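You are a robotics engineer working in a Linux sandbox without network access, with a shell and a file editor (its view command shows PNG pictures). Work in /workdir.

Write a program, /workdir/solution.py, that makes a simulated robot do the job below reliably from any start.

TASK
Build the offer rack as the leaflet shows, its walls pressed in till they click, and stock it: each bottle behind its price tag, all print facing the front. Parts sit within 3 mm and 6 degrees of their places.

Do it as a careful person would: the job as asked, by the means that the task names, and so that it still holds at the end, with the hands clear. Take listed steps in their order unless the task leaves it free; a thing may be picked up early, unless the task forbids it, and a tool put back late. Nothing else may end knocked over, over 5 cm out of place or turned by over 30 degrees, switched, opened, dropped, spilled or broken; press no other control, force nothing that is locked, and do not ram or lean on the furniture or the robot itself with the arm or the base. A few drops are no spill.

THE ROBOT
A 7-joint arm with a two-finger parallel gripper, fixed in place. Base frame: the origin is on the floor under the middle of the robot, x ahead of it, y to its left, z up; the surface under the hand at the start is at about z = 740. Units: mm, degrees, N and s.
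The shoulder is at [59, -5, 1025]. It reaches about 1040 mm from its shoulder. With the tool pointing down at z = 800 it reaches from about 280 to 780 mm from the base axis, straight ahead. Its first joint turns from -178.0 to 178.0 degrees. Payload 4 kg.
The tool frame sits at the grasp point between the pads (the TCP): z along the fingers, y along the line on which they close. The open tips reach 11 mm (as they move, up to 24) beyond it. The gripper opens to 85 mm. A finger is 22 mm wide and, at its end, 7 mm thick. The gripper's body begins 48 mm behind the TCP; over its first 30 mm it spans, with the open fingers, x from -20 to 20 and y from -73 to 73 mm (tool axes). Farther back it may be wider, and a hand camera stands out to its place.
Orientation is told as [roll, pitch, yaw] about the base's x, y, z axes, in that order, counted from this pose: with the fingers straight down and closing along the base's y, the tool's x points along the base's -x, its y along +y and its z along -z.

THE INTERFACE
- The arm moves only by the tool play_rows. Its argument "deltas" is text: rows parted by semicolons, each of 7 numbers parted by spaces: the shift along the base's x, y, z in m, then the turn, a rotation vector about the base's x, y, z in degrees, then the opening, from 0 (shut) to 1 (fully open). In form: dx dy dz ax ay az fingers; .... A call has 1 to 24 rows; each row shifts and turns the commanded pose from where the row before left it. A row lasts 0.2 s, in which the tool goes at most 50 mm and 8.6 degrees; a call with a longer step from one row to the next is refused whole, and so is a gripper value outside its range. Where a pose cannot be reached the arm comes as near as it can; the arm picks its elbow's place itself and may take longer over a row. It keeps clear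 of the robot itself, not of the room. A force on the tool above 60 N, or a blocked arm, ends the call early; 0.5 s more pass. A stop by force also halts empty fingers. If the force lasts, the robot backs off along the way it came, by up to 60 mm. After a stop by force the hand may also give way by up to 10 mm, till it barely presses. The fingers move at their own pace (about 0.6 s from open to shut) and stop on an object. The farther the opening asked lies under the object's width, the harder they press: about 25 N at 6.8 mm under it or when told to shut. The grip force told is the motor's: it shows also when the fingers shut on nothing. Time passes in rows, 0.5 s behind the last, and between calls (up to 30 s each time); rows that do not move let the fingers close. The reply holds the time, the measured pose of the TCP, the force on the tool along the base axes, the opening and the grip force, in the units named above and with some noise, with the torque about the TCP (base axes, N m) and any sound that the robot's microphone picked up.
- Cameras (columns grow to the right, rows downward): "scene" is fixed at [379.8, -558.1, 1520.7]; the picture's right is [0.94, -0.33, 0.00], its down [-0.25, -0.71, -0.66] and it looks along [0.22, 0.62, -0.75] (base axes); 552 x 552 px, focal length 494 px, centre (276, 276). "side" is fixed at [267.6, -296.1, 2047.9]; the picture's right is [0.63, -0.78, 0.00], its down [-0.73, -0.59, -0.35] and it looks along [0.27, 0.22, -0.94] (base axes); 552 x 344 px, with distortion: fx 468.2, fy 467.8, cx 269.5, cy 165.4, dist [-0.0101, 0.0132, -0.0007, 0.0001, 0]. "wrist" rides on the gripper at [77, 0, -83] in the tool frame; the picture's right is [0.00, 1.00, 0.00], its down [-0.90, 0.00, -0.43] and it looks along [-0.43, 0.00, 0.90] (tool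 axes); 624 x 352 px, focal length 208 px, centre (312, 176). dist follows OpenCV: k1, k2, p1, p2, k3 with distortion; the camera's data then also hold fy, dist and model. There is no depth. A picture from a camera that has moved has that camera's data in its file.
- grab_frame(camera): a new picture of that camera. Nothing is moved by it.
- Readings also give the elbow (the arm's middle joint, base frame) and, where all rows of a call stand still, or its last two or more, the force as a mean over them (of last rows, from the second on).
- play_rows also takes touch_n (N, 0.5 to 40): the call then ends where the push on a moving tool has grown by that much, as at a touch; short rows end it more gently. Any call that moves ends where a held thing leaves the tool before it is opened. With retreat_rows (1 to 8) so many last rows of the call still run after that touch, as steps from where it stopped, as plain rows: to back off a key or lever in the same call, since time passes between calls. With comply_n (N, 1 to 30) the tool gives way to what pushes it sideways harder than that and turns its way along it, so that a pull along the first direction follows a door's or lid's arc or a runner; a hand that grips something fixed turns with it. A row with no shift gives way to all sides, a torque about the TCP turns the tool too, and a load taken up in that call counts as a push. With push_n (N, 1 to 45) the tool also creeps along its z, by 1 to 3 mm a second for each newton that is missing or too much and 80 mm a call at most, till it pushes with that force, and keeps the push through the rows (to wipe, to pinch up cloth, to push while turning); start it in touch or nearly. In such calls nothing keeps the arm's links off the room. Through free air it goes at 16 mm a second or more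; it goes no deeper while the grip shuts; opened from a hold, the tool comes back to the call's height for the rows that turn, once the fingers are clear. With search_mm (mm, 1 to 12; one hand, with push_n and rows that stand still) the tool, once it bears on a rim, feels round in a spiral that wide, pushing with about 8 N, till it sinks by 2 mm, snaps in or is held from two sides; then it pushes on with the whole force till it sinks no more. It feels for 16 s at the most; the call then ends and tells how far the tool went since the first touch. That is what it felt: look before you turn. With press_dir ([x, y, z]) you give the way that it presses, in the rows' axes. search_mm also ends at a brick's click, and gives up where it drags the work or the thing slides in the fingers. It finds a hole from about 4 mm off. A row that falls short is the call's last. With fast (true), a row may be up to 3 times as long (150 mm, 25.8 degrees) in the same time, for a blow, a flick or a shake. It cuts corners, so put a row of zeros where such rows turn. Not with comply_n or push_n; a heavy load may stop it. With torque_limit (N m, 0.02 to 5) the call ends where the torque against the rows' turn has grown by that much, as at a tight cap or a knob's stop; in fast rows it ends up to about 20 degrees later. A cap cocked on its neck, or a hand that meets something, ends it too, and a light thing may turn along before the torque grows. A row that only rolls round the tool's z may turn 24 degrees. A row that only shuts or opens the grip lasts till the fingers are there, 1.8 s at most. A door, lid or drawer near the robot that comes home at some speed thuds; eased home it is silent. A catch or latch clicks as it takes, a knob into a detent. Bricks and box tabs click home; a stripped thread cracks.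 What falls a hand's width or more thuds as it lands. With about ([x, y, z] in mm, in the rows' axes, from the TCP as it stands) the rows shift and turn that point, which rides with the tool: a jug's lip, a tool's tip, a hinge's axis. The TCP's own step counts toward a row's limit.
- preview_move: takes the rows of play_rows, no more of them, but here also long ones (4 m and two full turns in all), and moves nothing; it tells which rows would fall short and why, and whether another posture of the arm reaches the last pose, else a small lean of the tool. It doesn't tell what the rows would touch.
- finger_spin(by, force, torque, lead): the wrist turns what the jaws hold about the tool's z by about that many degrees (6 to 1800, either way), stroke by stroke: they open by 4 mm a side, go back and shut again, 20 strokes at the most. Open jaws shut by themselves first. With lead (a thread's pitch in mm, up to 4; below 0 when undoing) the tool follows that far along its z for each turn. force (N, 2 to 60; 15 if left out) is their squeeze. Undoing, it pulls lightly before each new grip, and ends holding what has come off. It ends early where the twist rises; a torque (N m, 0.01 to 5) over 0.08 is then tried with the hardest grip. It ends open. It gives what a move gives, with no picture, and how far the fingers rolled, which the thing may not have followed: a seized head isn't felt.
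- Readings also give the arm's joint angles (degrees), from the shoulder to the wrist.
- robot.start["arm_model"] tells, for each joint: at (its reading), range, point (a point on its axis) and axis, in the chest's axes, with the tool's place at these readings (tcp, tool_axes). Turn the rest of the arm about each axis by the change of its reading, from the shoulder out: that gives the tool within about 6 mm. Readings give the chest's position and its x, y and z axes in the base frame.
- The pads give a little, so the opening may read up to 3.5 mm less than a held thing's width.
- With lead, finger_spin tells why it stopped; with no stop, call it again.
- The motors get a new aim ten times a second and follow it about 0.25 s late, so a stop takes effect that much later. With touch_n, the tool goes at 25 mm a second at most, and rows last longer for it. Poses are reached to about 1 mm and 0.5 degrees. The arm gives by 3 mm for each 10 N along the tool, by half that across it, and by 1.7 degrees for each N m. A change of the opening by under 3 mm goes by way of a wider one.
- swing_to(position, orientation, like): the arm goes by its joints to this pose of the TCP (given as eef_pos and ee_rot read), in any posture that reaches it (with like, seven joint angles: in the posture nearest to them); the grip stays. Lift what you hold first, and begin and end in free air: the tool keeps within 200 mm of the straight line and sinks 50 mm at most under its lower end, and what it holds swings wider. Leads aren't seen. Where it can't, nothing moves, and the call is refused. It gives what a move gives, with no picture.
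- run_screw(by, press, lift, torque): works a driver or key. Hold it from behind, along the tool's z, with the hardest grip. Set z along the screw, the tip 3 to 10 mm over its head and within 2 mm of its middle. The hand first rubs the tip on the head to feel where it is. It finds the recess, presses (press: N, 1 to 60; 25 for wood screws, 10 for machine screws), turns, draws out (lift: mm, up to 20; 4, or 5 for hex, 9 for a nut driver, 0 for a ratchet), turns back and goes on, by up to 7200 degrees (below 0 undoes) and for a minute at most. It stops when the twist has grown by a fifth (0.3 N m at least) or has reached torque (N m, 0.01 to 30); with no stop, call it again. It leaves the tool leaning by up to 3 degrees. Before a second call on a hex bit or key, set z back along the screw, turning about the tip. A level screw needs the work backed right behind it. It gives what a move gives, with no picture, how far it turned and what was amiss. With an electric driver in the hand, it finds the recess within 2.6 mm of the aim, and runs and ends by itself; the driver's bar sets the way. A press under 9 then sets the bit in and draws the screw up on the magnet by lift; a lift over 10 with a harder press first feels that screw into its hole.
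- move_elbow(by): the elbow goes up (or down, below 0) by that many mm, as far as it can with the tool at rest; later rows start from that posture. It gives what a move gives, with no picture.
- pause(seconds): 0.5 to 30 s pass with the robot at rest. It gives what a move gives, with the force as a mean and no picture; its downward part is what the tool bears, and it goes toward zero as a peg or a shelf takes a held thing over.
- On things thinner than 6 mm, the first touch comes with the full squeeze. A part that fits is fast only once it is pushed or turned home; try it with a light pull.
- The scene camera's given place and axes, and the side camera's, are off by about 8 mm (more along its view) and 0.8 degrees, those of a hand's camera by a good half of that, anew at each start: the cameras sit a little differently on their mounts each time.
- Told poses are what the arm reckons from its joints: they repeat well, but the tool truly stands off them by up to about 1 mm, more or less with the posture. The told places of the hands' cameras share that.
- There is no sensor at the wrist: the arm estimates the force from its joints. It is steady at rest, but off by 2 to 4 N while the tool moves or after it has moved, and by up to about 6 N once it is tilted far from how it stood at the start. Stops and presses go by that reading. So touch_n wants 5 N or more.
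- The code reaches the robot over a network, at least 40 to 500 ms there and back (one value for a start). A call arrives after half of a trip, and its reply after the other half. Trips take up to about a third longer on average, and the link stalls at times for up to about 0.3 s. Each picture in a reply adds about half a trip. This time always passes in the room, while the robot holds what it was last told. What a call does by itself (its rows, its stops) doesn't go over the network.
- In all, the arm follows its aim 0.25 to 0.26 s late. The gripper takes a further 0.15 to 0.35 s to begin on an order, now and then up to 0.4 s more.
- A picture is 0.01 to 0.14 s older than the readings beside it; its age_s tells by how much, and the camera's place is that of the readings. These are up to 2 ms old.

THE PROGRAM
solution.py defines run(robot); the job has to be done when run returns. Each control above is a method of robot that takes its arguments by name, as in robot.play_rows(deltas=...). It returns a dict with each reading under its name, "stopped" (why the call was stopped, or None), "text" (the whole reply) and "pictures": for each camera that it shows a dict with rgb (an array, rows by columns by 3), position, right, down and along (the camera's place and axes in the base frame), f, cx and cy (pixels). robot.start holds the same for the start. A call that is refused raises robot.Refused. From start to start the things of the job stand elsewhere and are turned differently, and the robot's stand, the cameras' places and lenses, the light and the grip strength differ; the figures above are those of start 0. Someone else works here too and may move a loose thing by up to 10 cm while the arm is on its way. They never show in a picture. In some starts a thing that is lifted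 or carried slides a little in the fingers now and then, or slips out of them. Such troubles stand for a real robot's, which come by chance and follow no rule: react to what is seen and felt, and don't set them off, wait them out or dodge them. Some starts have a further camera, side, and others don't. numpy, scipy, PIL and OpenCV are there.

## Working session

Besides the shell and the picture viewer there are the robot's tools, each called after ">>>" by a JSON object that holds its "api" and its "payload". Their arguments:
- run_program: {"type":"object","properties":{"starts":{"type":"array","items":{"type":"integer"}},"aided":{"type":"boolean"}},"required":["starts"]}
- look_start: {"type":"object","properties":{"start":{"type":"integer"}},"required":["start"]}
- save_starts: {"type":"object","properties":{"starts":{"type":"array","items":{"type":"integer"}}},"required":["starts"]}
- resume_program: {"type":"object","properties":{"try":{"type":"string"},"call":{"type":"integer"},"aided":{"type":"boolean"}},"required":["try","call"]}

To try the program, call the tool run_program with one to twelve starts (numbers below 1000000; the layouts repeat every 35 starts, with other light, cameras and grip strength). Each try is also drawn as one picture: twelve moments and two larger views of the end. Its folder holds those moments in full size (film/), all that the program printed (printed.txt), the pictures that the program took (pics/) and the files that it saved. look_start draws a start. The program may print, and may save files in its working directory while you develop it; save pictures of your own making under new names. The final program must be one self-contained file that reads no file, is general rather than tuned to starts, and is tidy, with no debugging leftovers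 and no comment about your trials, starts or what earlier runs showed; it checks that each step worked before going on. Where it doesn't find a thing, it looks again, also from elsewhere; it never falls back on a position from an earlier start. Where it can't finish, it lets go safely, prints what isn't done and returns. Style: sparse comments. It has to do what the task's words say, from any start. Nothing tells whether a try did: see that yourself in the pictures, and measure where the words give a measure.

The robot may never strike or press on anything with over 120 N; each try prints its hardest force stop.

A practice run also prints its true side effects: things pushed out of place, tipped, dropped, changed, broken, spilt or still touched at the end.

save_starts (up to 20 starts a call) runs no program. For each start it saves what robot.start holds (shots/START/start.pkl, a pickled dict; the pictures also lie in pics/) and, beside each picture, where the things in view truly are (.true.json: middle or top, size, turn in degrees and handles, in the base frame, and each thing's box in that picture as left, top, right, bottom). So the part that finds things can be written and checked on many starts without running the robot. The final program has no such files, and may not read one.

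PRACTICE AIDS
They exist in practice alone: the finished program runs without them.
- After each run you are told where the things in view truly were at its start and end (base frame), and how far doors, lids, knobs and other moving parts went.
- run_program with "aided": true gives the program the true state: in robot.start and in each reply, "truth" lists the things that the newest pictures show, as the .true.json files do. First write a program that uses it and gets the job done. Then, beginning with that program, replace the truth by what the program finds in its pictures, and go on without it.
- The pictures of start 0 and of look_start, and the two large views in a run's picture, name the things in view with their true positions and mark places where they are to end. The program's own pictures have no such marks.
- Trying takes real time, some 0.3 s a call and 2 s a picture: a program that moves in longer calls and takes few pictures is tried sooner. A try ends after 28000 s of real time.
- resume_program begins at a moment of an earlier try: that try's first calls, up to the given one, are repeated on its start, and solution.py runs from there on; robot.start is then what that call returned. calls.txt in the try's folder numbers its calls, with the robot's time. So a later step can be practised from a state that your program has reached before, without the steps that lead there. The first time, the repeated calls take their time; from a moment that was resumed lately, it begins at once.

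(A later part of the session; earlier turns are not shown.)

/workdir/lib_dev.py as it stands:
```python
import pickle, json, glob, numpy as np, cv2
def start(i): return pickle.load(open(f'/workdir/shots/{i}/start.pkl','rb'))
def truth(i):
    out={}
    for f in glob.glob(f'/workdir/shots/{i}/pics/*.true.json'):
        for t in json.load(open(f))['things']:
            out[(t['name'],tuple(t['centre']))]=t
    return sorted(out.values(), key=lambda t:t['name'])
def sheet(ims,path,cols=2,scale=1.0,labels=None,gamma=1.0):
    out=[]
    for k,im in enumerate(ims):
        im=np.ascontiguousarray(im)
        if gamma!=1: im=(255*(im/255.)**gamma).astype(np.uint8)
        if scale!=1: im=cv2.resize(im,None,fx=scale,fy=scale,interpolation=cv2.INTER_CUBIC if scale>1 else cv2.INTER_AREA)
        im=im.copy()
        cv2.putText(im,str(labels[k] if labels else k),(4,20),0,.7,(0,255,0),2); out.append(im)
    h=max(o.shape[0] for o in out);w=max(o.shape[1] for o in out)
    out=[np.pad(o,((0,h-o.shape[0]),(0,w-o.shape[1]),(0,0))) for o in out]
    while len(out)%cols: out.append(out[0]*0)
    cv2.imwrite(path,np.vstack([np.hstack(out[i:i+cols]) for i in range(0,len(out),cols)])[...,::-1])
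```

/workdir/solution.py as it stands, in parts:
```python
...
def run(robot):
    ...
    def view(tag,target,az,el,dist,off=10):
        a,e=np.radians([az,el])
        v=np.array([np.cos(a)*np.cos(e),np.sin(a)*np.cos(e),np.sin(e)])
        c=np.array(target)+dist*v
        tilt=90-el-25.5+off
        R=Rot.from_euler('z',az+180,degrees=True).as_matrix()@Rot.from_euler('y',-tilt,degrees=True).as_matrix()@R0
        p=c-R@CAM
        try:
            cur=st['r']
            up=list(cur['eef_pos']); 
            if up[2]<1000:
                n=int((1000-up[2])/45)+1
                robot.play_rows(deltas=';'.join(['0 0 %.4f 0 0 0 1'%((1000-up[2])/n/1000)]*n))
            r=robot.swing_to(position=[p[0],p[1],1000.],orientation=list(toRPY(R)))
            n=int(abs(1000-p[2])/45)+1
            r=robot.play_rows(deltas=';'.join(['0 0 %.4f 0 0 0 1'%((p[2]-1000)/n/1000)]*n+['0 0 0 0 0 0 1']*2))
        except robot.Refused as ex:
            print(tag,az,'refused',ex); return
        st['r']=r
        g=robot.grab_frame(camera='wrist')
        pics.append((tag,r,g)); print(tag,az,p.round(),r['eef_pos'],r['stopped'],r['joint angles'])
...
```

View /tmp/a.png

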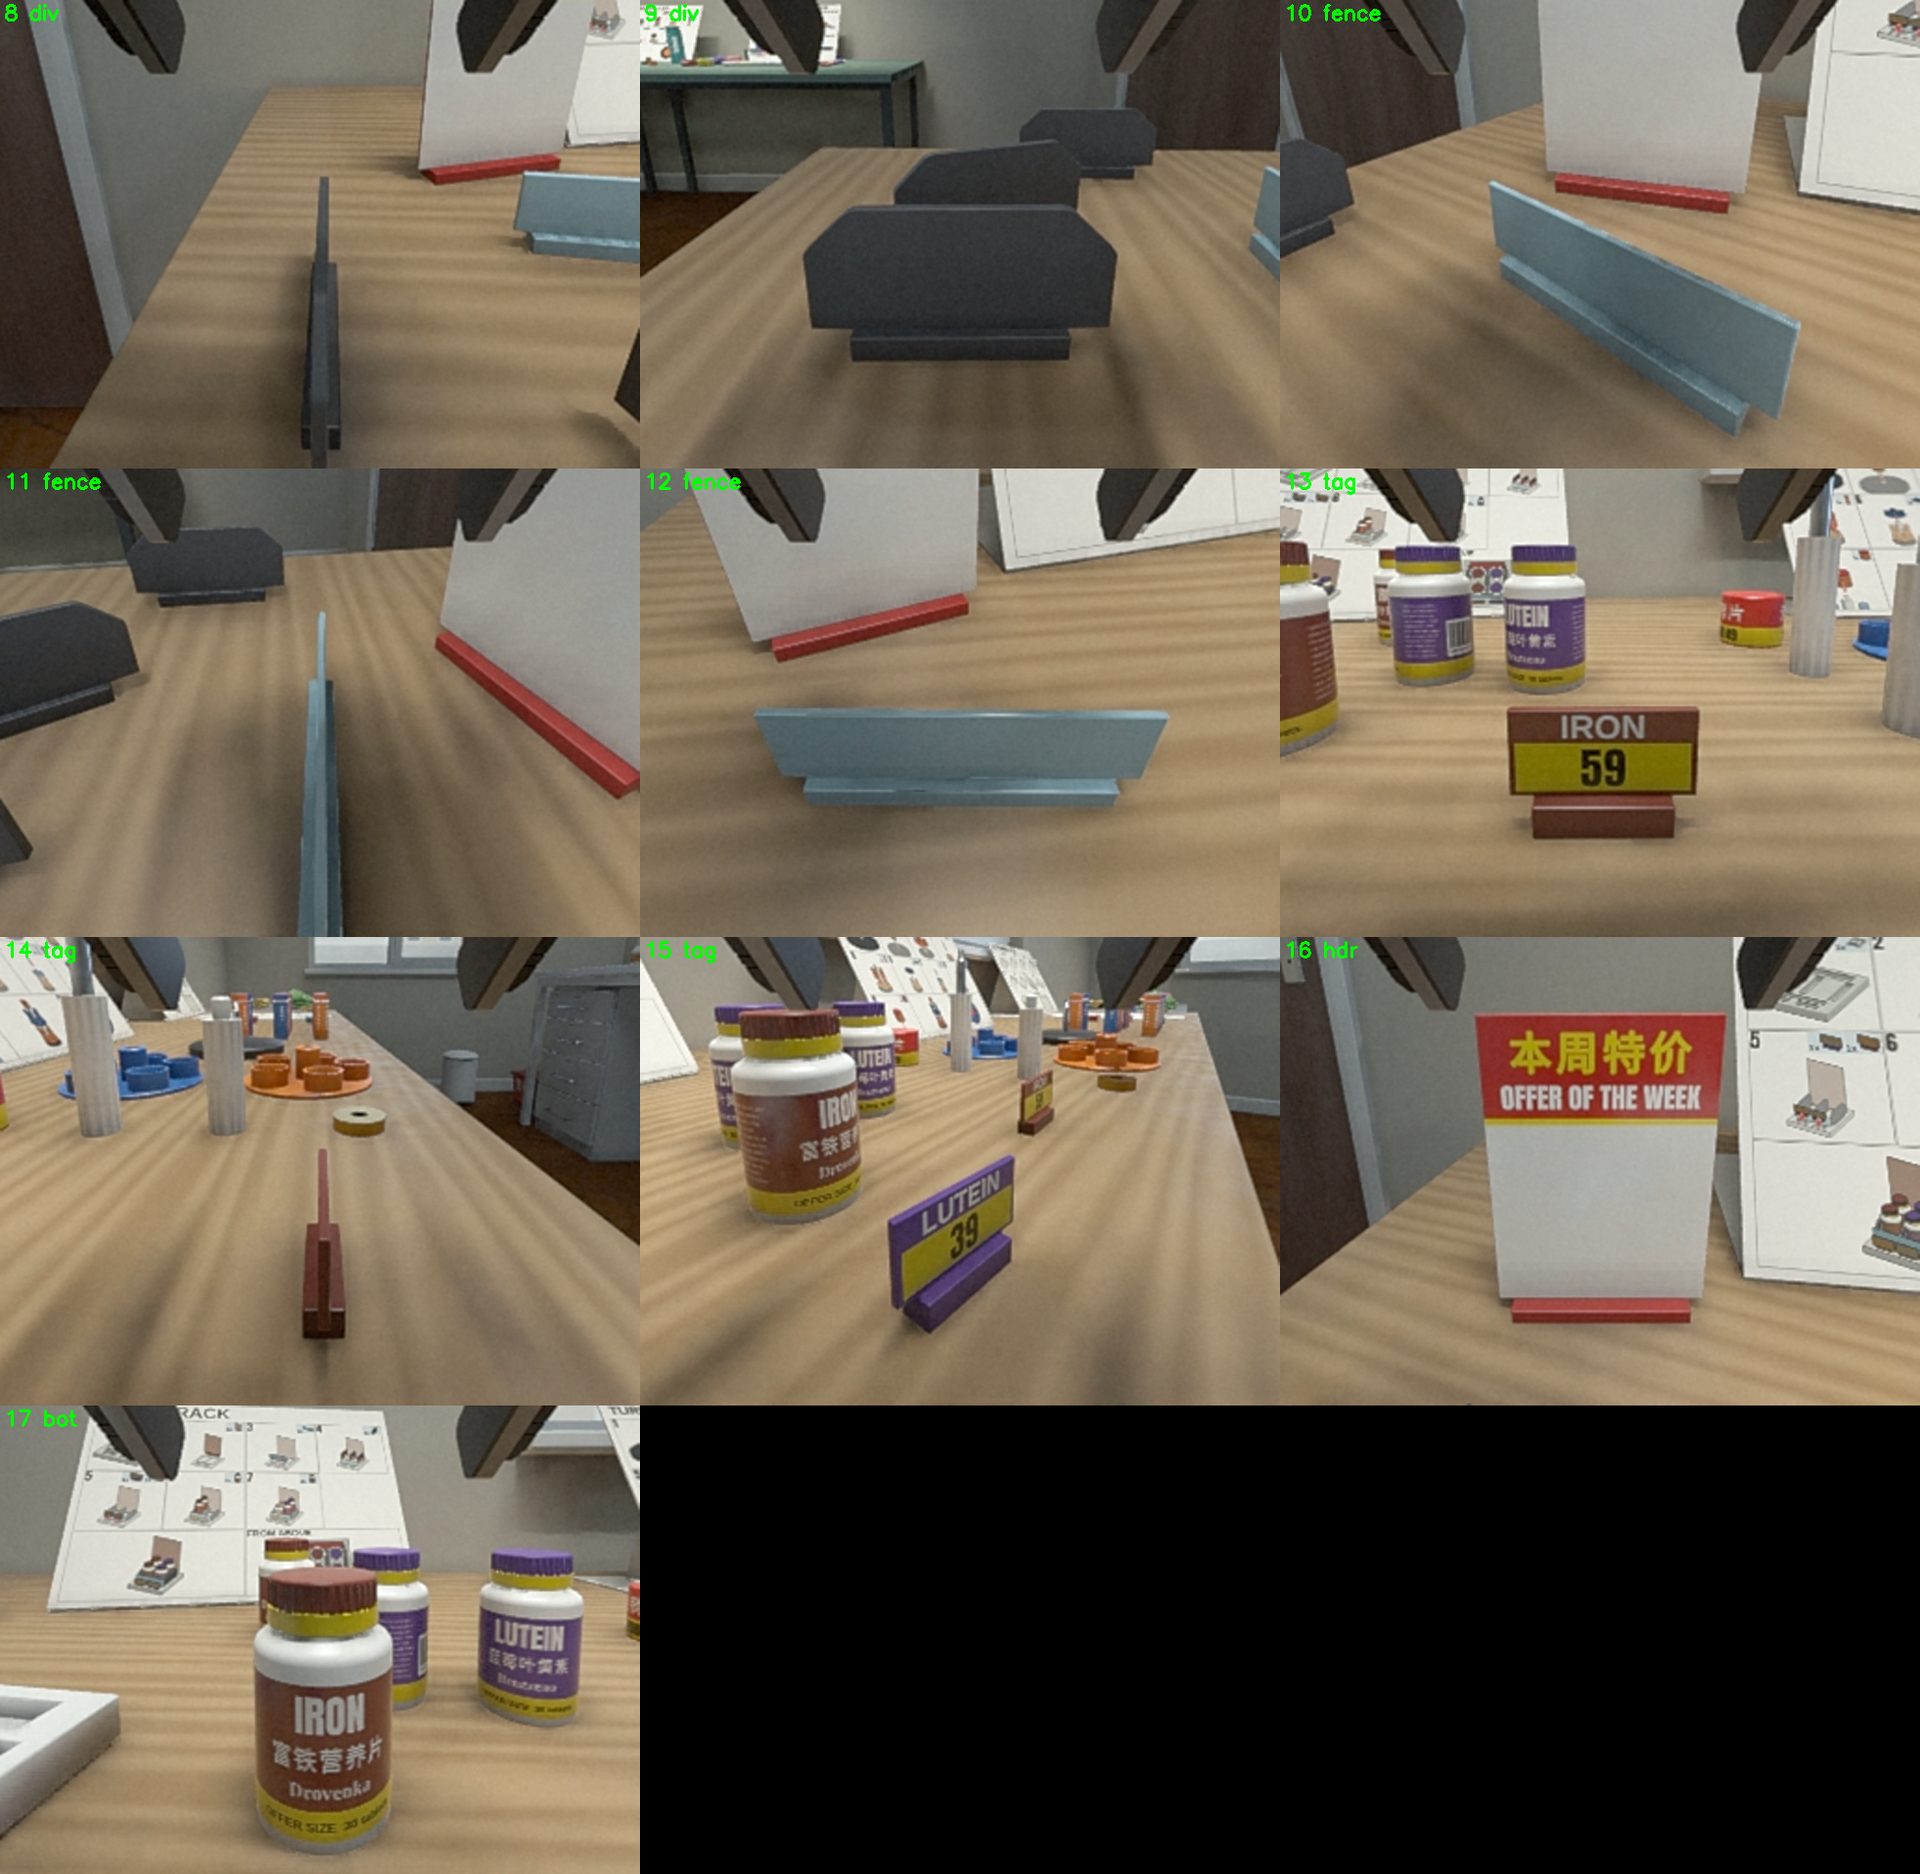

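View /tmp/b.png

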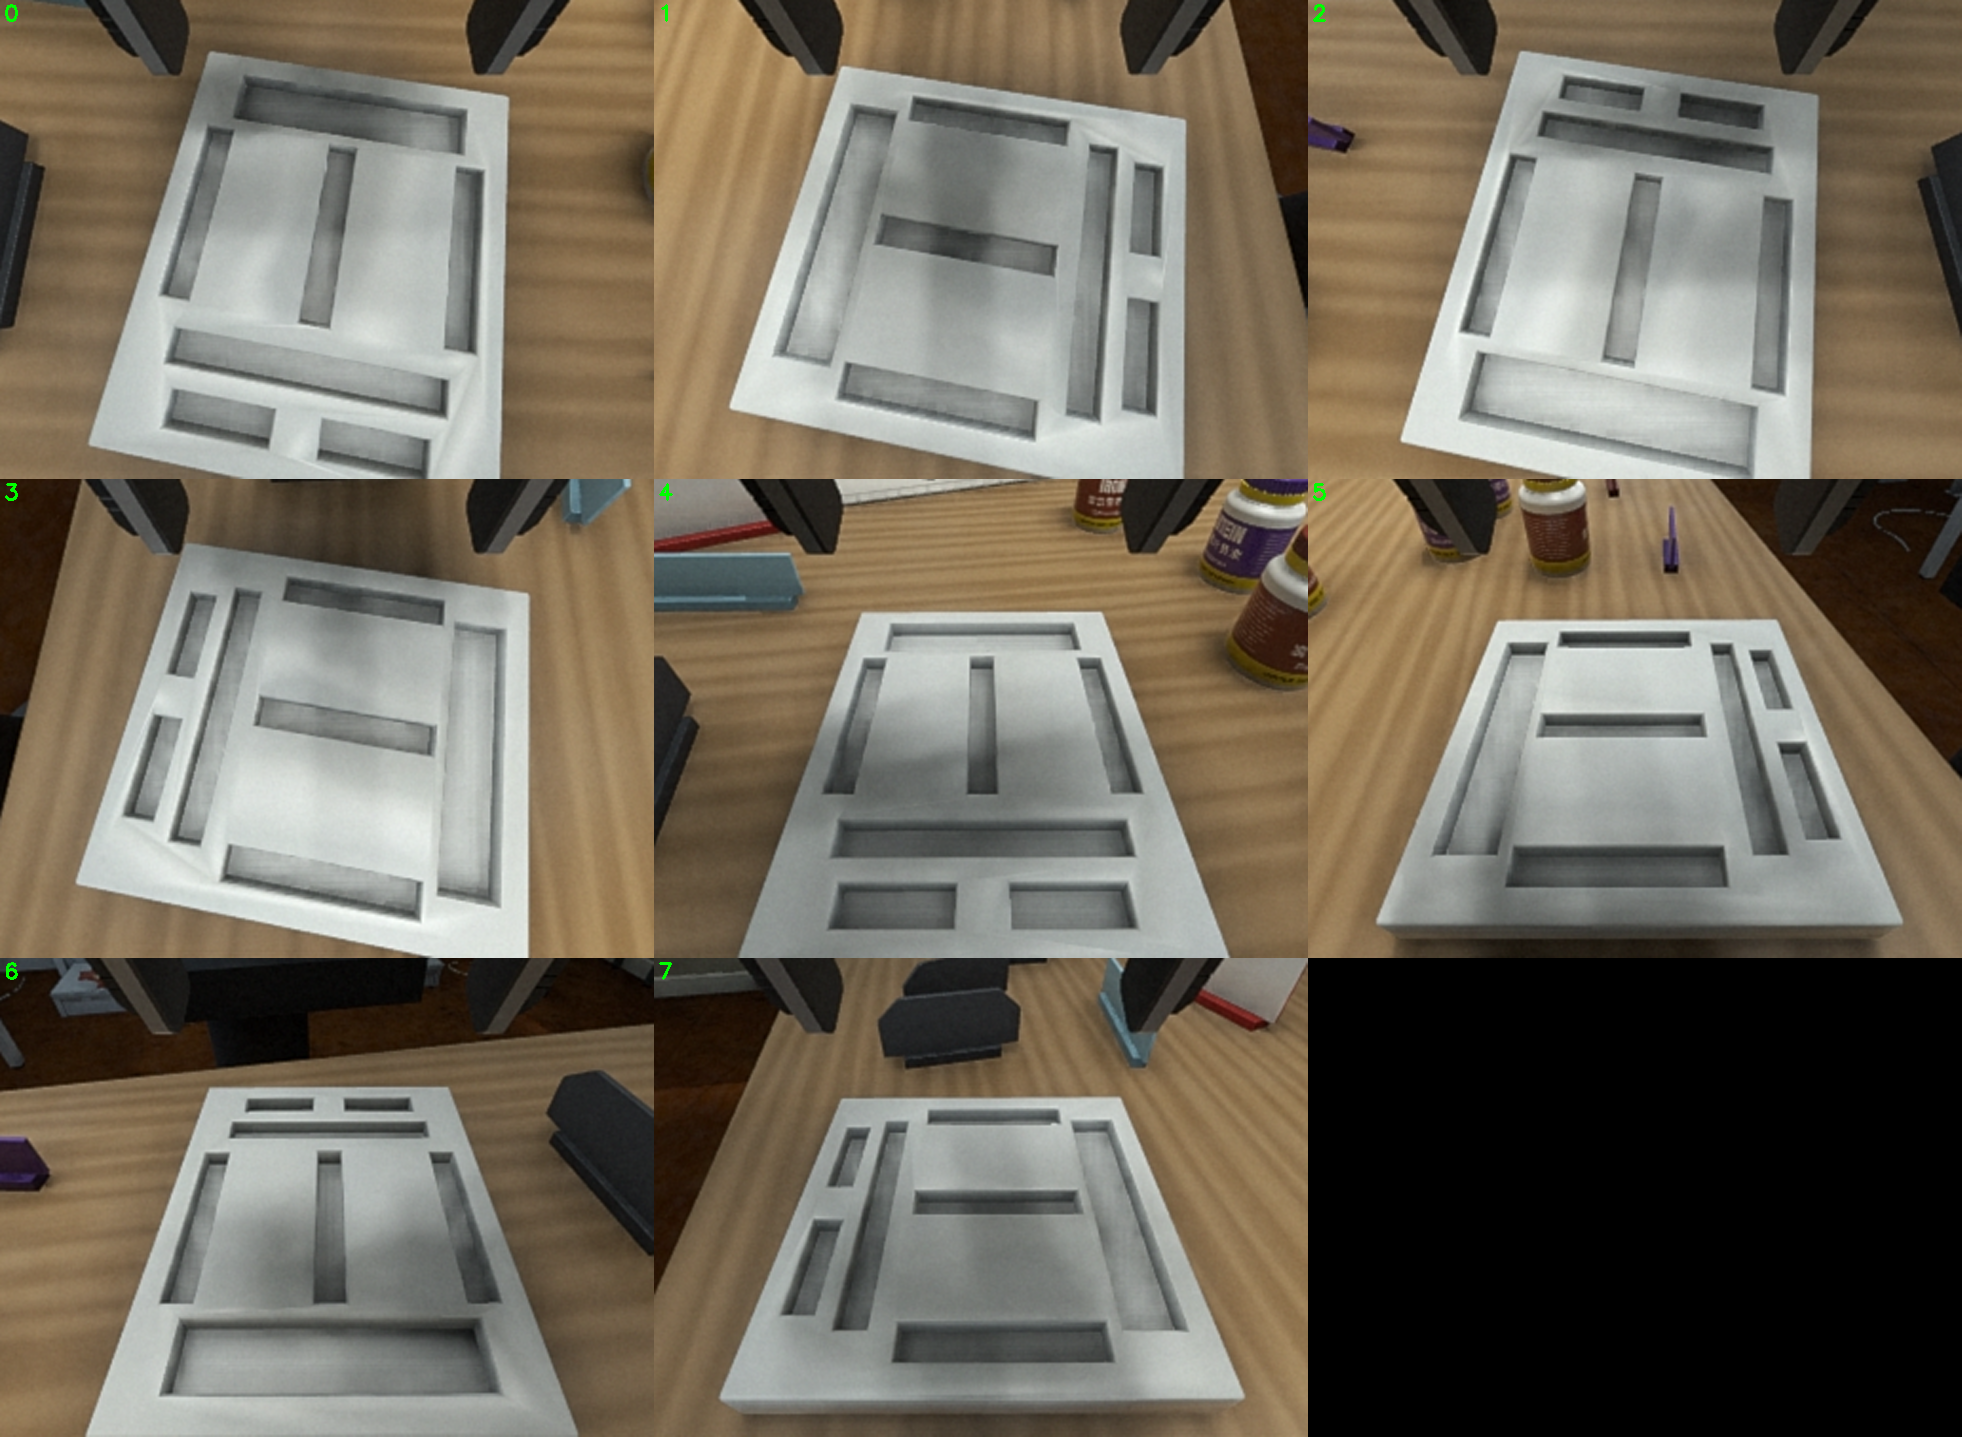

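```bash
cd /workdir; mkdir -p dev; cat > dev/measure.py <<'E'
import sys; sys.path.insert(0,'/workdir')
from lib_dev import *
from scipy.optimize import least_squares
from scipy.spatial.transform import Rotation as Rot
from scipy.ndimage import map_coordinates, gaussian_filter1d
P=pickle.load(open('/workdir/runs/005_start0/pics.pkl','rb'))
V=[g['pictures']['wrist'] for t,r,g in P]
def cam(v,c):
    R=np.array([v['right'],v['down'],v['along']]).T
    U,_,W=np.linalg.svd(R);R=U@W
    return v['position']+R@c[:3], R@Rot.from_rotvec(c[3:6],degrees=True).as_matrix(), v['f']*(1+c[6])
def proj(v,c,X):
    p,R,f=cam(v,c); Y=(X-p)@R
    return Y[...,:2]/Y[...,2:]*f+[v['cx']-.5,v['cy']-.5]
def place(pose,X):
    a=np.radians(pose[2]);R=np.array([[np.cos(a),-np.sin(a),0],[np.sin(a),np.cos(a),0],[0,0,1]])
    return X@R.T+[pose[0],pose[1],740]
def rect(cx,cy,w,h,z):
    c=np.array([[cx-w/2,cy-h/2,z],[cx+w/2,cy-h/2,z],[cx+w/2,cy+h/2,z],[cx-w/2,cy+h/2,z]])
    t=np.linspace(.1,.9,14)[:,None]
    return np.vstack([c[i]+t*(c[(i+1)%4]-c[i]) for i in range(4)]),np.vstack([np.tile((c[(i+1)%4]-c[i])/np.linalg.norm(c[(i+1)%4]-c[i]),(14,1)) for i in range(4)])
def find(v,c,pose,X,T,w):
    u=proj(v,c,place(pose,X));t=proj(v,c,place(pose,X+T))-u;t/=np.linalg.norm(t,axis=1)[:,None]
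    n=np.c_[-t[:,1],t[:,0]];s=np.arange(-w-2,w+2.01,.25)
    im=v['rgb'].astype(float).mean(2)
    pr=np.mean([map_coordinates(im,(u[:,None]+k*t[:,None]+s[None,:,None]*n[:,None])[...,::-1].transpose(2,0,1),order=1) for k in(-1,0,1)],0)
    g=np.abs(gaussian_filter1d(pr,2.5,order=1,axis=1));g[:,:8]=0;g[:,-8:]=0
    k=g.argmax(1);r=np.arange(len(k));a,b,d=g[r,k-1],g[r,k],g[r,k+1]
    o=s[k]+.25*.5*(a-d)/(a-2*b+d-1e-9)
    ok=(u[:,0]>5)&(u[:,0]<619)&(u[:,1]>5)&(u[:,1]<215)&(b>1)
    return u+o[:,None]*n,n,ok
if __name__=='__main__':
    x=np.r_[504,32,-100,np.zeros(7)]
    X,T=rect(0,0,152,172,22)
    for w in (9,6,3,2,2):
        M=[find(v,x[3:],x[:3],X,T,w) for v in V[:8]]
        def res(x): return np.concatenate([(((proj(v,x[3:],place(x[:3],X))-q)*n).sum(1))[ok] for v,(q,n,ok) in zip(V,M)])
        s=least_squares(res,x,loss='cauchy',f_scale=w/6,x_scale=[1]*9+[.01]);x=s.x;print(x.round(3),np.median(abs(s.fun)))
    np.save('/tmp/cal0.npy',x)
    gx,gy=np.meshgrid(np.arange(-90,90,.2),np.arange(100,-100,-.2));G=np.stack([gx,gy,gx*0+22],-1)
    ims=[]
    for v in V[:8]:
        u=proj(v,x[3:],place(x[:3],G)).astype('f4');ims.append(cv2.remap(v['rgb'],u[...,0],u[...,1],cv2.INTER_CUBIC))
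    m=np.median(ims,0).astype('u1').copy()
    for k in range(-80,90,20):
        cv2.putText(m,str(k),(int((k+90)*5)-8,15),0,.45,(255,0,0));cv2.line(m,(int((k+90)*5),18),(int((k+90)*5),28),(255,0,0))
        cv2.putText(m,str(k),(0,int((100-k)*5)+4),0,.45,(255,0,0));cv2.line(m,(30,int((100-k)*5)),(40,int((100-k)*5)),(255,0,0))
    cv2.imwrite('/tmp/a.png',m[...,::-1])
E
python3 dev/measure.py
```

```text
[ 5.03824e+02  3.37200e+01 -1.00929e+02  8.19000e-01  1.14700e+00
 -4.72000e-01 -1.19000e-01 -3.64000e-01  1.09500e+00 -3.00000e-03] 0.2307194088179561
[ 5.03818e+02  3.37240e+01 -1.00931e+02  8.65000e-01  1.15500e+00
 -3.86000e-01 -1.01000e-01 -3.71000e-01  1.08400e+00 -4.00000e-03] 0.19882388782503924
[ 5.03829e+02  3.37200e+01 -1.00866e+02  7.33000e-01  1.18100e+00
 -1.95000e-01 -8.10000e-02 -3.22000e-01  1.03400e+00 -5.00000e-03] 0.1753345842799483
[ 5.03834e+02  3.37080e+01 -1.00822e+02  7.14000e-01  1.19200e+00
 -1.27000e-01 -7.30000e-02 -3.07000e-01  9.97000e-01 -5.00000e-03] 0.17077669198105405
[ 5.03834e+02  3.37080e+01 -1.00822e+02  7.12000e-01  1.19300e+00
 -1.26000e-01 -7.20000e-02 -3.07000e-01  9.97000e-01 -5.00000e-03] 0.1705906917827668
```

View /tmp/a.png

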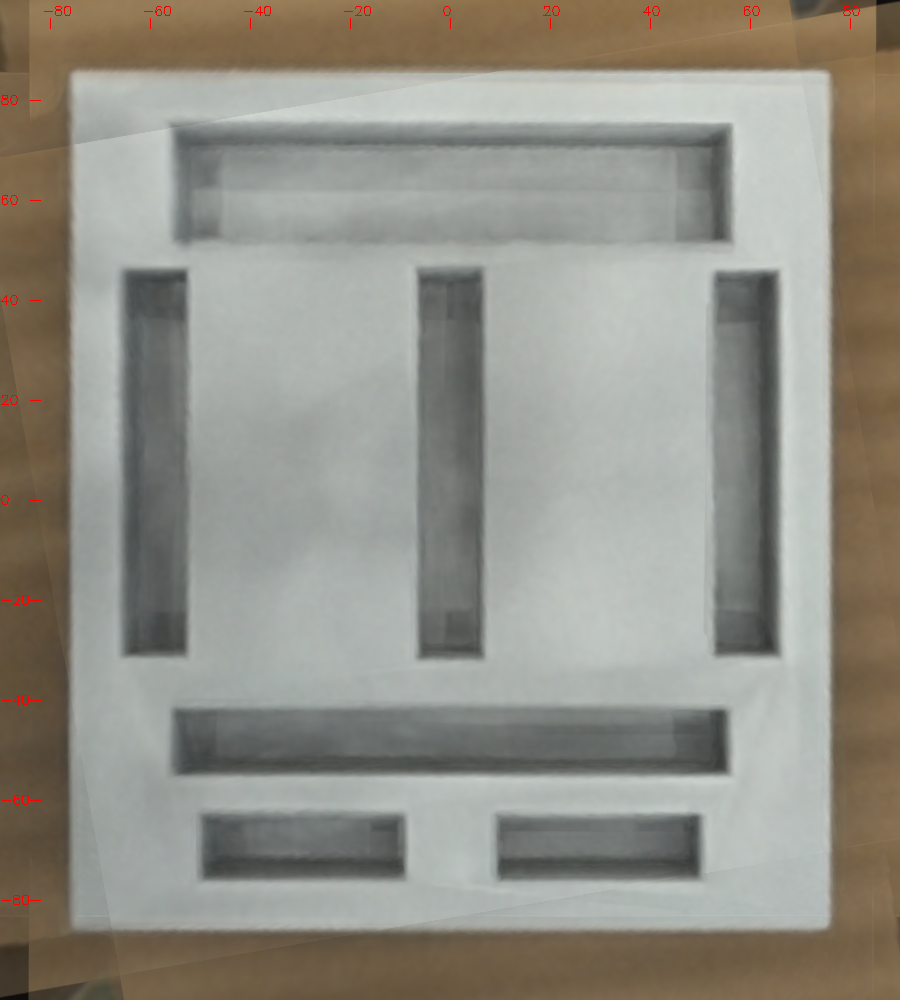

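```bash
cd /workdir; cat > dev/measure2.py <<'E'
from measure import *
np.set_printoptions(suppress=True,linewidth=150)
x=np.load('/tmp/cal0.npy')
g=np.array([[0,63.5,111,23.5],[-59,7.5,13,77],[0,7.5,13,77],[59,7.5,13,77],[0,-48,111,13],[-29.5,-69,41,13],[29.5,-69,41,13],[0,0,152,172]],float)
def model(g):
    r=[rect(*q,22) for q in g]; return np.vstack([a for a,b in r]),np.vstack([b for a,b in r])
for w in (2,1.5,1.5):
    X,T=model(g)
    M=[find(v,x[3:],x[:3],X,T,w) for v in V[:8]]
    def res(y):
        X,_=model(np.vstack([y[9:].reshape(-1,4)]))
        c=np.r_[y[3:9],0]
        return np.r_[np.concatenate([(((proj(v,c,place(y[:3],X))-q)*n).sum(1))[ok] for v,(q,n,ok) in zip(V,M)]),30*y[-4:-2]]
    s=least_squares(res,np.r_[x[:9],g.ravel()],loss='cauchy',f_scale=.3);x=np.r_[s.x[:9],0];g=s.x[9:].reshape(-1,4);print(x.round(3),np.median(abs(s.fun)))
print(g.round(2))
np.save('/tmp/cal1.npy',x)
c=x[3:]
def plane(v,pose,off,ax,W,H):
    a,b=np.meshgrid(np.arange(-W,W,1/6),np.arange(H,-6,-1/6))
    G=np.stack([a,a*0+off,b] if ax==0 else [a*0+off,a,b],-1)
    u=proj(v,c,place(pose,G)).astype('f4');im=cv2.remap(v['rgb'],u[...,0],u[...,1],cv2.INTER_CUBIC)
    im=(255*(im/255)**.7).astype('u1')
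    for k in range(-W//10*10+10,W,10): cv2.line(im,((k+W)*6,0),((k+W)*6,8),(255,0,0));cv2.putText(im,str(k),((k+W)*6-8,22),0,.4,(255,0,0))
    for k in range(0,H,10): cv2.line(im,(0,(H-k)*6),(10,(H-k)*6),(255,0,0));cv2.putText(im,str(k),(12,(H-k)*6+4),0,.4,(255,0,0))
    return im
sheet([plane(V[9],(508,182,-88),2,1,70,62),plane(V[12],(654,200,-99),-2,0,70,62),plane(V[13],(475,-294,-92),-1.5,0,70,90),plane(V[17],(536,-152,-90),0,0,70,90)],'/tmp/a.png',2)
E
cd dev; python3 measure2.py
```

```text
[ 503.799   33.707 -100.47     0.391    1.175   -2.241   -0.215   -0.122    0.714    0.   ] 0.22707596144881337
[ 503.803   33.707 -100.474    0.397    1.177   -2.235   -0.214   -0.124    0.716    0.   ] 0.22417260031815767
[ 503.803   33.707 -100.474    0.397    1.177   -2.238   -0.214   -0.124    0.716    0.   ] 0.22435344092668258
[[  0.48  63.91 112.56  24.23]
 [-59.47   7.57  13.26  77.78]
 [  0.07   7.52  13.17  78.86]
 [ 59.57   7.52  13.25  77.46]
 [  0.01 -48.4  111.98  13.39]
 [-29.69 -69.69  41.22  13.11]
 [ 29.84 -69.65  41.17  13.27]
 [ -0.     0.   153.06 173.14]]
```

View /tmp/a.png

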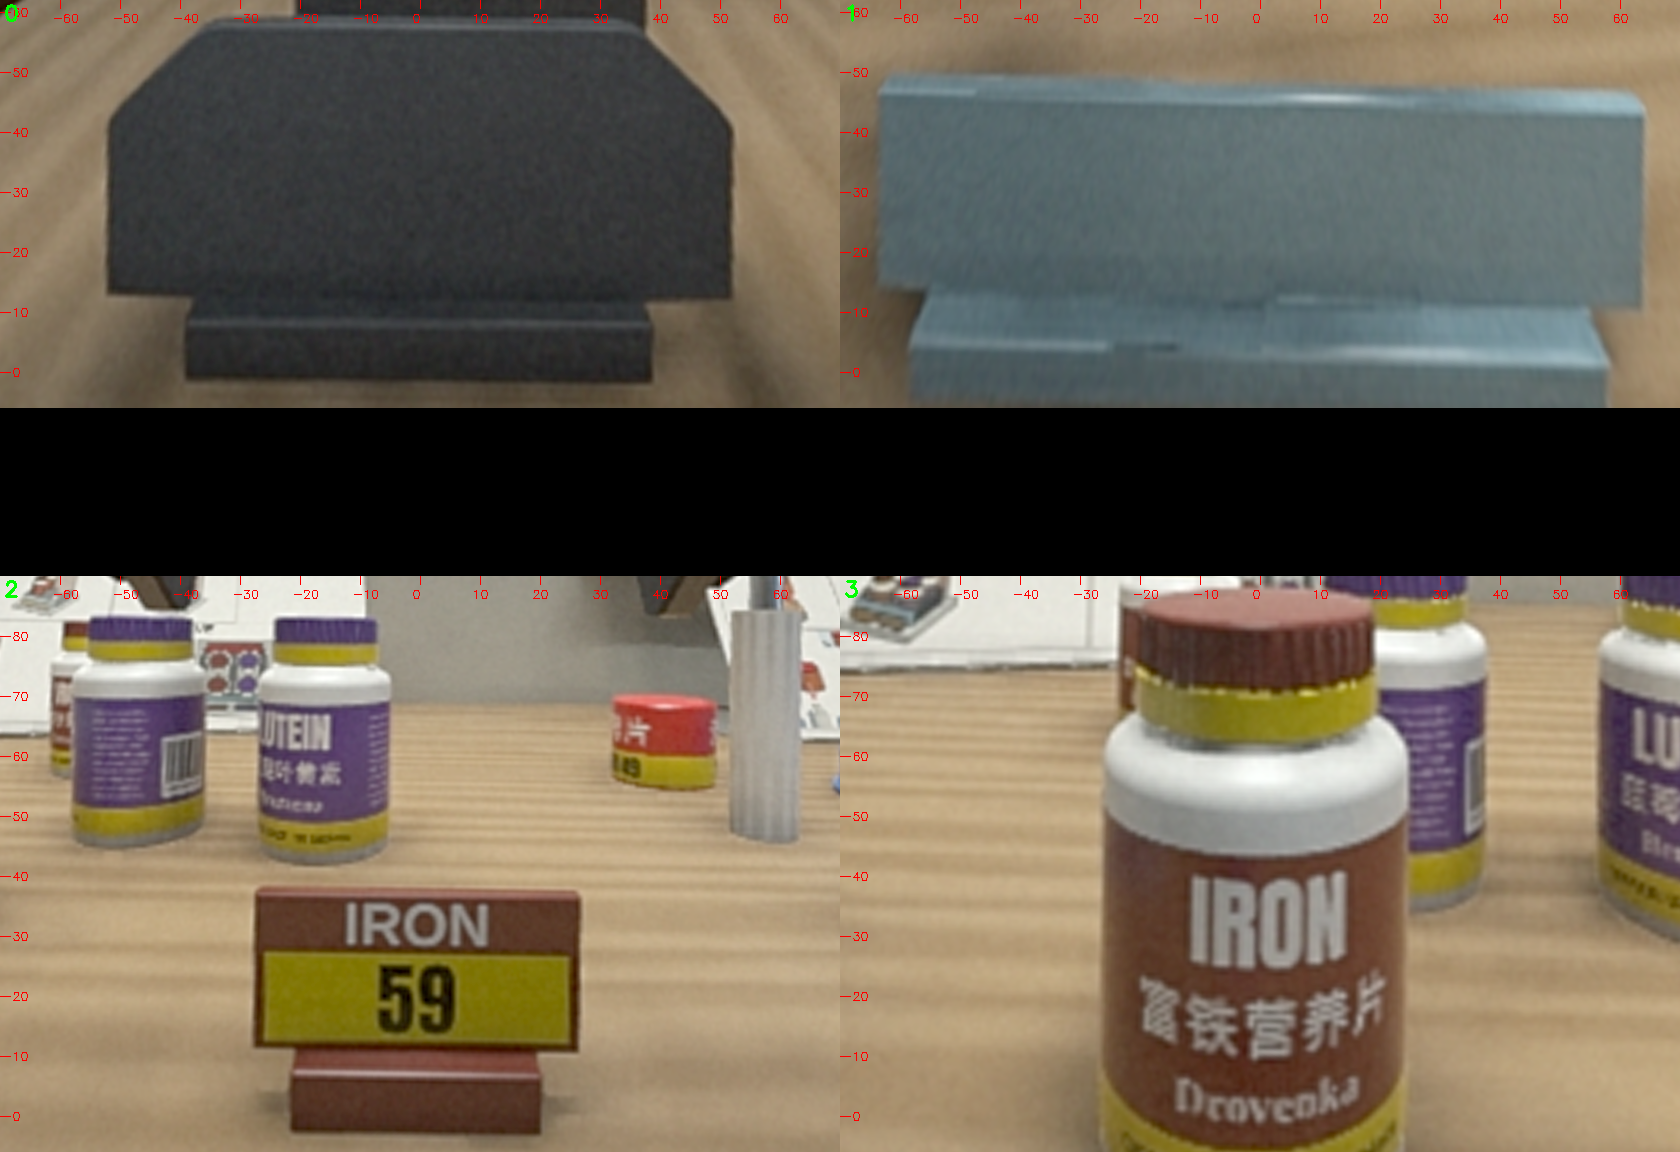

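```bash
cd /workdir; cat > solution.py <<'E'
import numpy as np, pickle
from scipy.spatial.transform import Rotation as Rot
R0=np.diag([-1.,1,-1])
def toR(rpy): return Rot.from_euler('xyz',rpy,degrees=True).as_matrix()@R0
def toRPY(R): return Rot.from_matrix(R@R0.T).as_euler('xyz',degrees=True)
def run(robot):
    st={'r':robot.start}
    def go(p,rpy,g=1):
        r=st['r']
        p0=np.array(r['eef_pos']);Ra=toR(r['ee_rot']);Rb=toR(rpy) if len(np.shape(rpy))==1 else rpy
        d=np.array(p)-p0; rv=Rot.from_matrix(Rb@Ra.T).as_rotvec(degrees=True)
        n=int(max(np.linalg.norm(d)/40,np.linalg.norm(rv)/8))+1
        row=' '.join('%.5f'%v for v in list(d/n/1000)+list(rv/n)+[g])
        rows=[row]*n+['0 0 0 0 0 0 %f'%g]*3
        while rows:
            r=robot.play_rows(deltas=';'.join(rows[:24]));rows=rows[24:]
        st['r']=r
        print(r['eef_pos'],r['ee_rot'],r['joint angles'],r['finger_gap'],r['stopped'])
    pics=[]
    def snap(c='wrist'):
        r=robot.grab_frame(camera=c); pics.append((st['r'],r['pictures'][c]))
    go([600,0,1000],[0,0,0])
    go([850,-130,900],[0,-35,0])
    go([885,-130,860],[0,-30,0]);snap()
    go([885,-110,850],[0,-30,9]);snap()
    go([600,-100,1050],[0,0,-30])
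    s=robot.start['pictures']['scene']
    a,r,d=s['along'],s['right'],s['down']
    c=s['position']+480*a
    go([480,-250,1100],[0,0,-90])
    for g in (1,.55,.2,0):
        z=d; y=-a; x=np.cross(y,z)
        R=np.array([x,y,z]).T
        U,_,W=np.linalg.svd(R);R=U@W
        if g==1: go(c+100*d,R,g);snap('scene');snap()
        R=R@Rot.from_euler('z',90,degrees=True).as_matrix()
        go(c+100*d,R,g);snap('scene');snap()
    pickle.dump(pics,open('pics.pkl','wb'))
E
```

```text
(no output)
```

>>> {"api": "run_program", "payload": {"starts": [0], "aided": true}}

```text
start 0: the program ran to its end; ended at 40 s after 23 calls; force stops 0; side effects: none; picture: runs/006_start0/film.png
truly, at the start (base frame, mm): rack plinth middle [504.0, 32.0, 751.0], turned -100.0 degrees; brown price tag middle [475.0, -294.0, 758.0], turned -92.0 degrees; small iron bottle middle [536.0, -152.0, 782.0], turned -85.0 degrees; small iron bottle middle [732.0, -123.0, 782.0], turned -99.0 degrees; purple price tag middle [445.0, -139.0, 758.0], turned -102.0 degrees; small lutein bottle middle [607.0, -264.0, 782.0], turned -117.0 degrees; small lutein bottle middle [623.0, -190.0, 782.0], turned 179.0 degrees; grey divider middle [508.0, 182.0, 768.0], turned -88.0 degrees; grey divider middle [523.0, 255.0, 768.0], turned -67.0 degrees; grey divider middle [601.0, 365.0, 768.0], turned -91.0 degrees; blue front fence middle [654.0, 200.0, 762.0], turned -99.0 degrees; red header board middle [762.0, 233.0, 834.0], turned -75.0 degrees
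truly, at the end (base frame, mm): rack plinth middle [504.0, 32.0, 751.0], turned -100.0 degrees; brown price tag middle [475.0, -294.0, 758.0], turned -92.0 degrees; small iron bottle middle [536.0, -152.0, 782.0], turned -85.0 degrees; small iron bottle middle [732.0, -123.0, 782.0], turned -99.0 degrees; purple price tag middle [445.0, -139.0, 758.0], turned -102.0 degrees; small lutein bottle middle [607.0, -264.0, 782.0], turned -117.0 degrees; small lutein bottle middle [623.0, -190.0, 782.0], turned 179.0 degrees; grey divider middle [508.0, 182.0, 768.0], turned -88.0 degrees; grey divider middle [523.0, 255.0, 768.0], turned -67.0 degrees; grey divider middle [601.0, 365.0, 768.0], turned -91.0 degrees; blue front fence middle [654.0, 200.0, 762.0], turned -99.0 degrees; red header board middle [762.0, 233.0, 834.0], turned -75.0 degrees; short post middle [534.0, -440.0, 784.0], turned -90.0 degrees; long post middle [619.0, -440.0, 809.0], turned -90.0 degrees; brass bearing middle [444.0, -440.0, 745.0], turned 90.0 degrees; orange turntable middle [479.0, -575.0, 759.0], turned -90.0 degrees
[599.4, -0.5, 1000.0] [0.0, 0.1, 0.2] [-21.1, 39.7, -42.3, 67.5, 25.7, 81.9, 162.3] 85.3 None
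[850.4, -129.3, 900.6] [0.1, -35.0, 0.0] [-27.1, 58.7, -38.1, 58.7, 39.5, 37.6, 170.1] 85.3 None
[884.9, -130.1, 860.0] [0.2, -30.4, -0.5] [-22.2, 68.9, -41.3, 40.4, 41.2, 49.2, 174.9] 85.3 None
[884.8, -113.2, 852.8] [-0.3, -29.8, 7.7] [-26.6, 83.9, -94.0, 38.4, 92.1, 67.6, 175.1] 85.3 None
[600.9, -100.4, 1048.6] [0.2, -0.2, -29.8] [-38.1, 54.7, -85.3, 57.4, 57.3, 104.4, 128.0] 85.3 None
[479.9, -249.3, 1100.5] [0.0, -0.1, -89.9] [-64.1, 43.6, -81.5, 63.8, 44.6, 103.1, 88.5] 85.3 None
[460.2, -332.1, 1092.1] [48.9, 0.4, 160.7] [-39.3, 34.1, -44.5, 80.8, 67.4, 98.1, -28.9] 85.3 None
[460.3, -331.7, 1093.3] [0.0, 48.6, 70.3] [-33.6, 31.4, -33.5, 80.3, 62.1, 93.8, -116.0] 85.3 None
[460.3, -331.7, 1093.2] [0.0, 49.1, 70.4] [-33.3, 31.5, -33.3, 80.5, 62.5, 93.9, -116.3] 47.2 None
[460.3, -331.7, 1093.4] [0.0, 48.6, 70.4] [-33.5, 31.4, -33.5, 80.3, 62.1, 93.7, -116.0] 17.3 None
[460.2, -331.6, 1093.3] [0.0, 49.0, 70.9] [-33.4, 31.2, -33.4, 81.0, 62.5, 93.5, -116.1] 0.0 None
```

```bash
cd /workdir; cat > dev/grip.py <<'E'
import sys; sys.path.insert(0,'/workdir')
from lib_dev import *
from scipy.spatial.transform import Rotation as Rot
P=pickle.load(open('/workdir/runs/006_start0/pics.pkl','rb'))
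R0=np.diag([-1.,1,-1])
def plane(r,v,ax,W=120):
    R=Rot.from_euler('xyz',r['ee_rot'],degrees=True).as_matrix()@R0
    a,b=np.meshgrid(np.arange(-W,W,1/2.5),np.arange(-260,40,1/2.5))
    G=np.stack([a,a*0,b] if ax==0 else [a*0,a,b],-1)@R.T+r['eef_pos']
    Y=(G-v['position'])@np.array([v['right'],v['down'],v['along']]).T
    u=(Y[...,:2]/Y[...,2:]*v['f']+275.5).astype('f4')
    im=cv2.remap(v['rgb'],u[...,0],u[...,1],cv2.INTER_CUBIC);im=(255*(im/255)**.5).astype('u1')
    for k in range(-W,W,20): cv2.line(im,(int((k+W)*2.5),0),(int((k+W)*2.5),750),(255,80,80));cv2.putText(im,str(k),(int((k+W)*2.5),742),0,.4,(255,255,0))
    for k in range(-260,40,20): cv2.line(im,(0,int((k+260)*2.5)),(600,int((k+260)*2.5)),(255,80,80));cv2.putText(im,str(k),(2,int((k+260)*2.5)),0,.4,(255,255,0))
    return im
sheet([plane(*P[2],0),plane(*P[4],1),plane(*P[6],1),plane(*P[8],1)],'/tmp/a.png',2,.9)
sheet([cv2.resize(P[k][1]['rgb'][::-1,::-1][150:300,230:400],None,fx=4,fy=4,interpolation=cv2.INTER_CUBIC) for k in (0,1)],'/tmp/b.png',2)
E
python3 dev/grip.py
```

```text
(no output)
```

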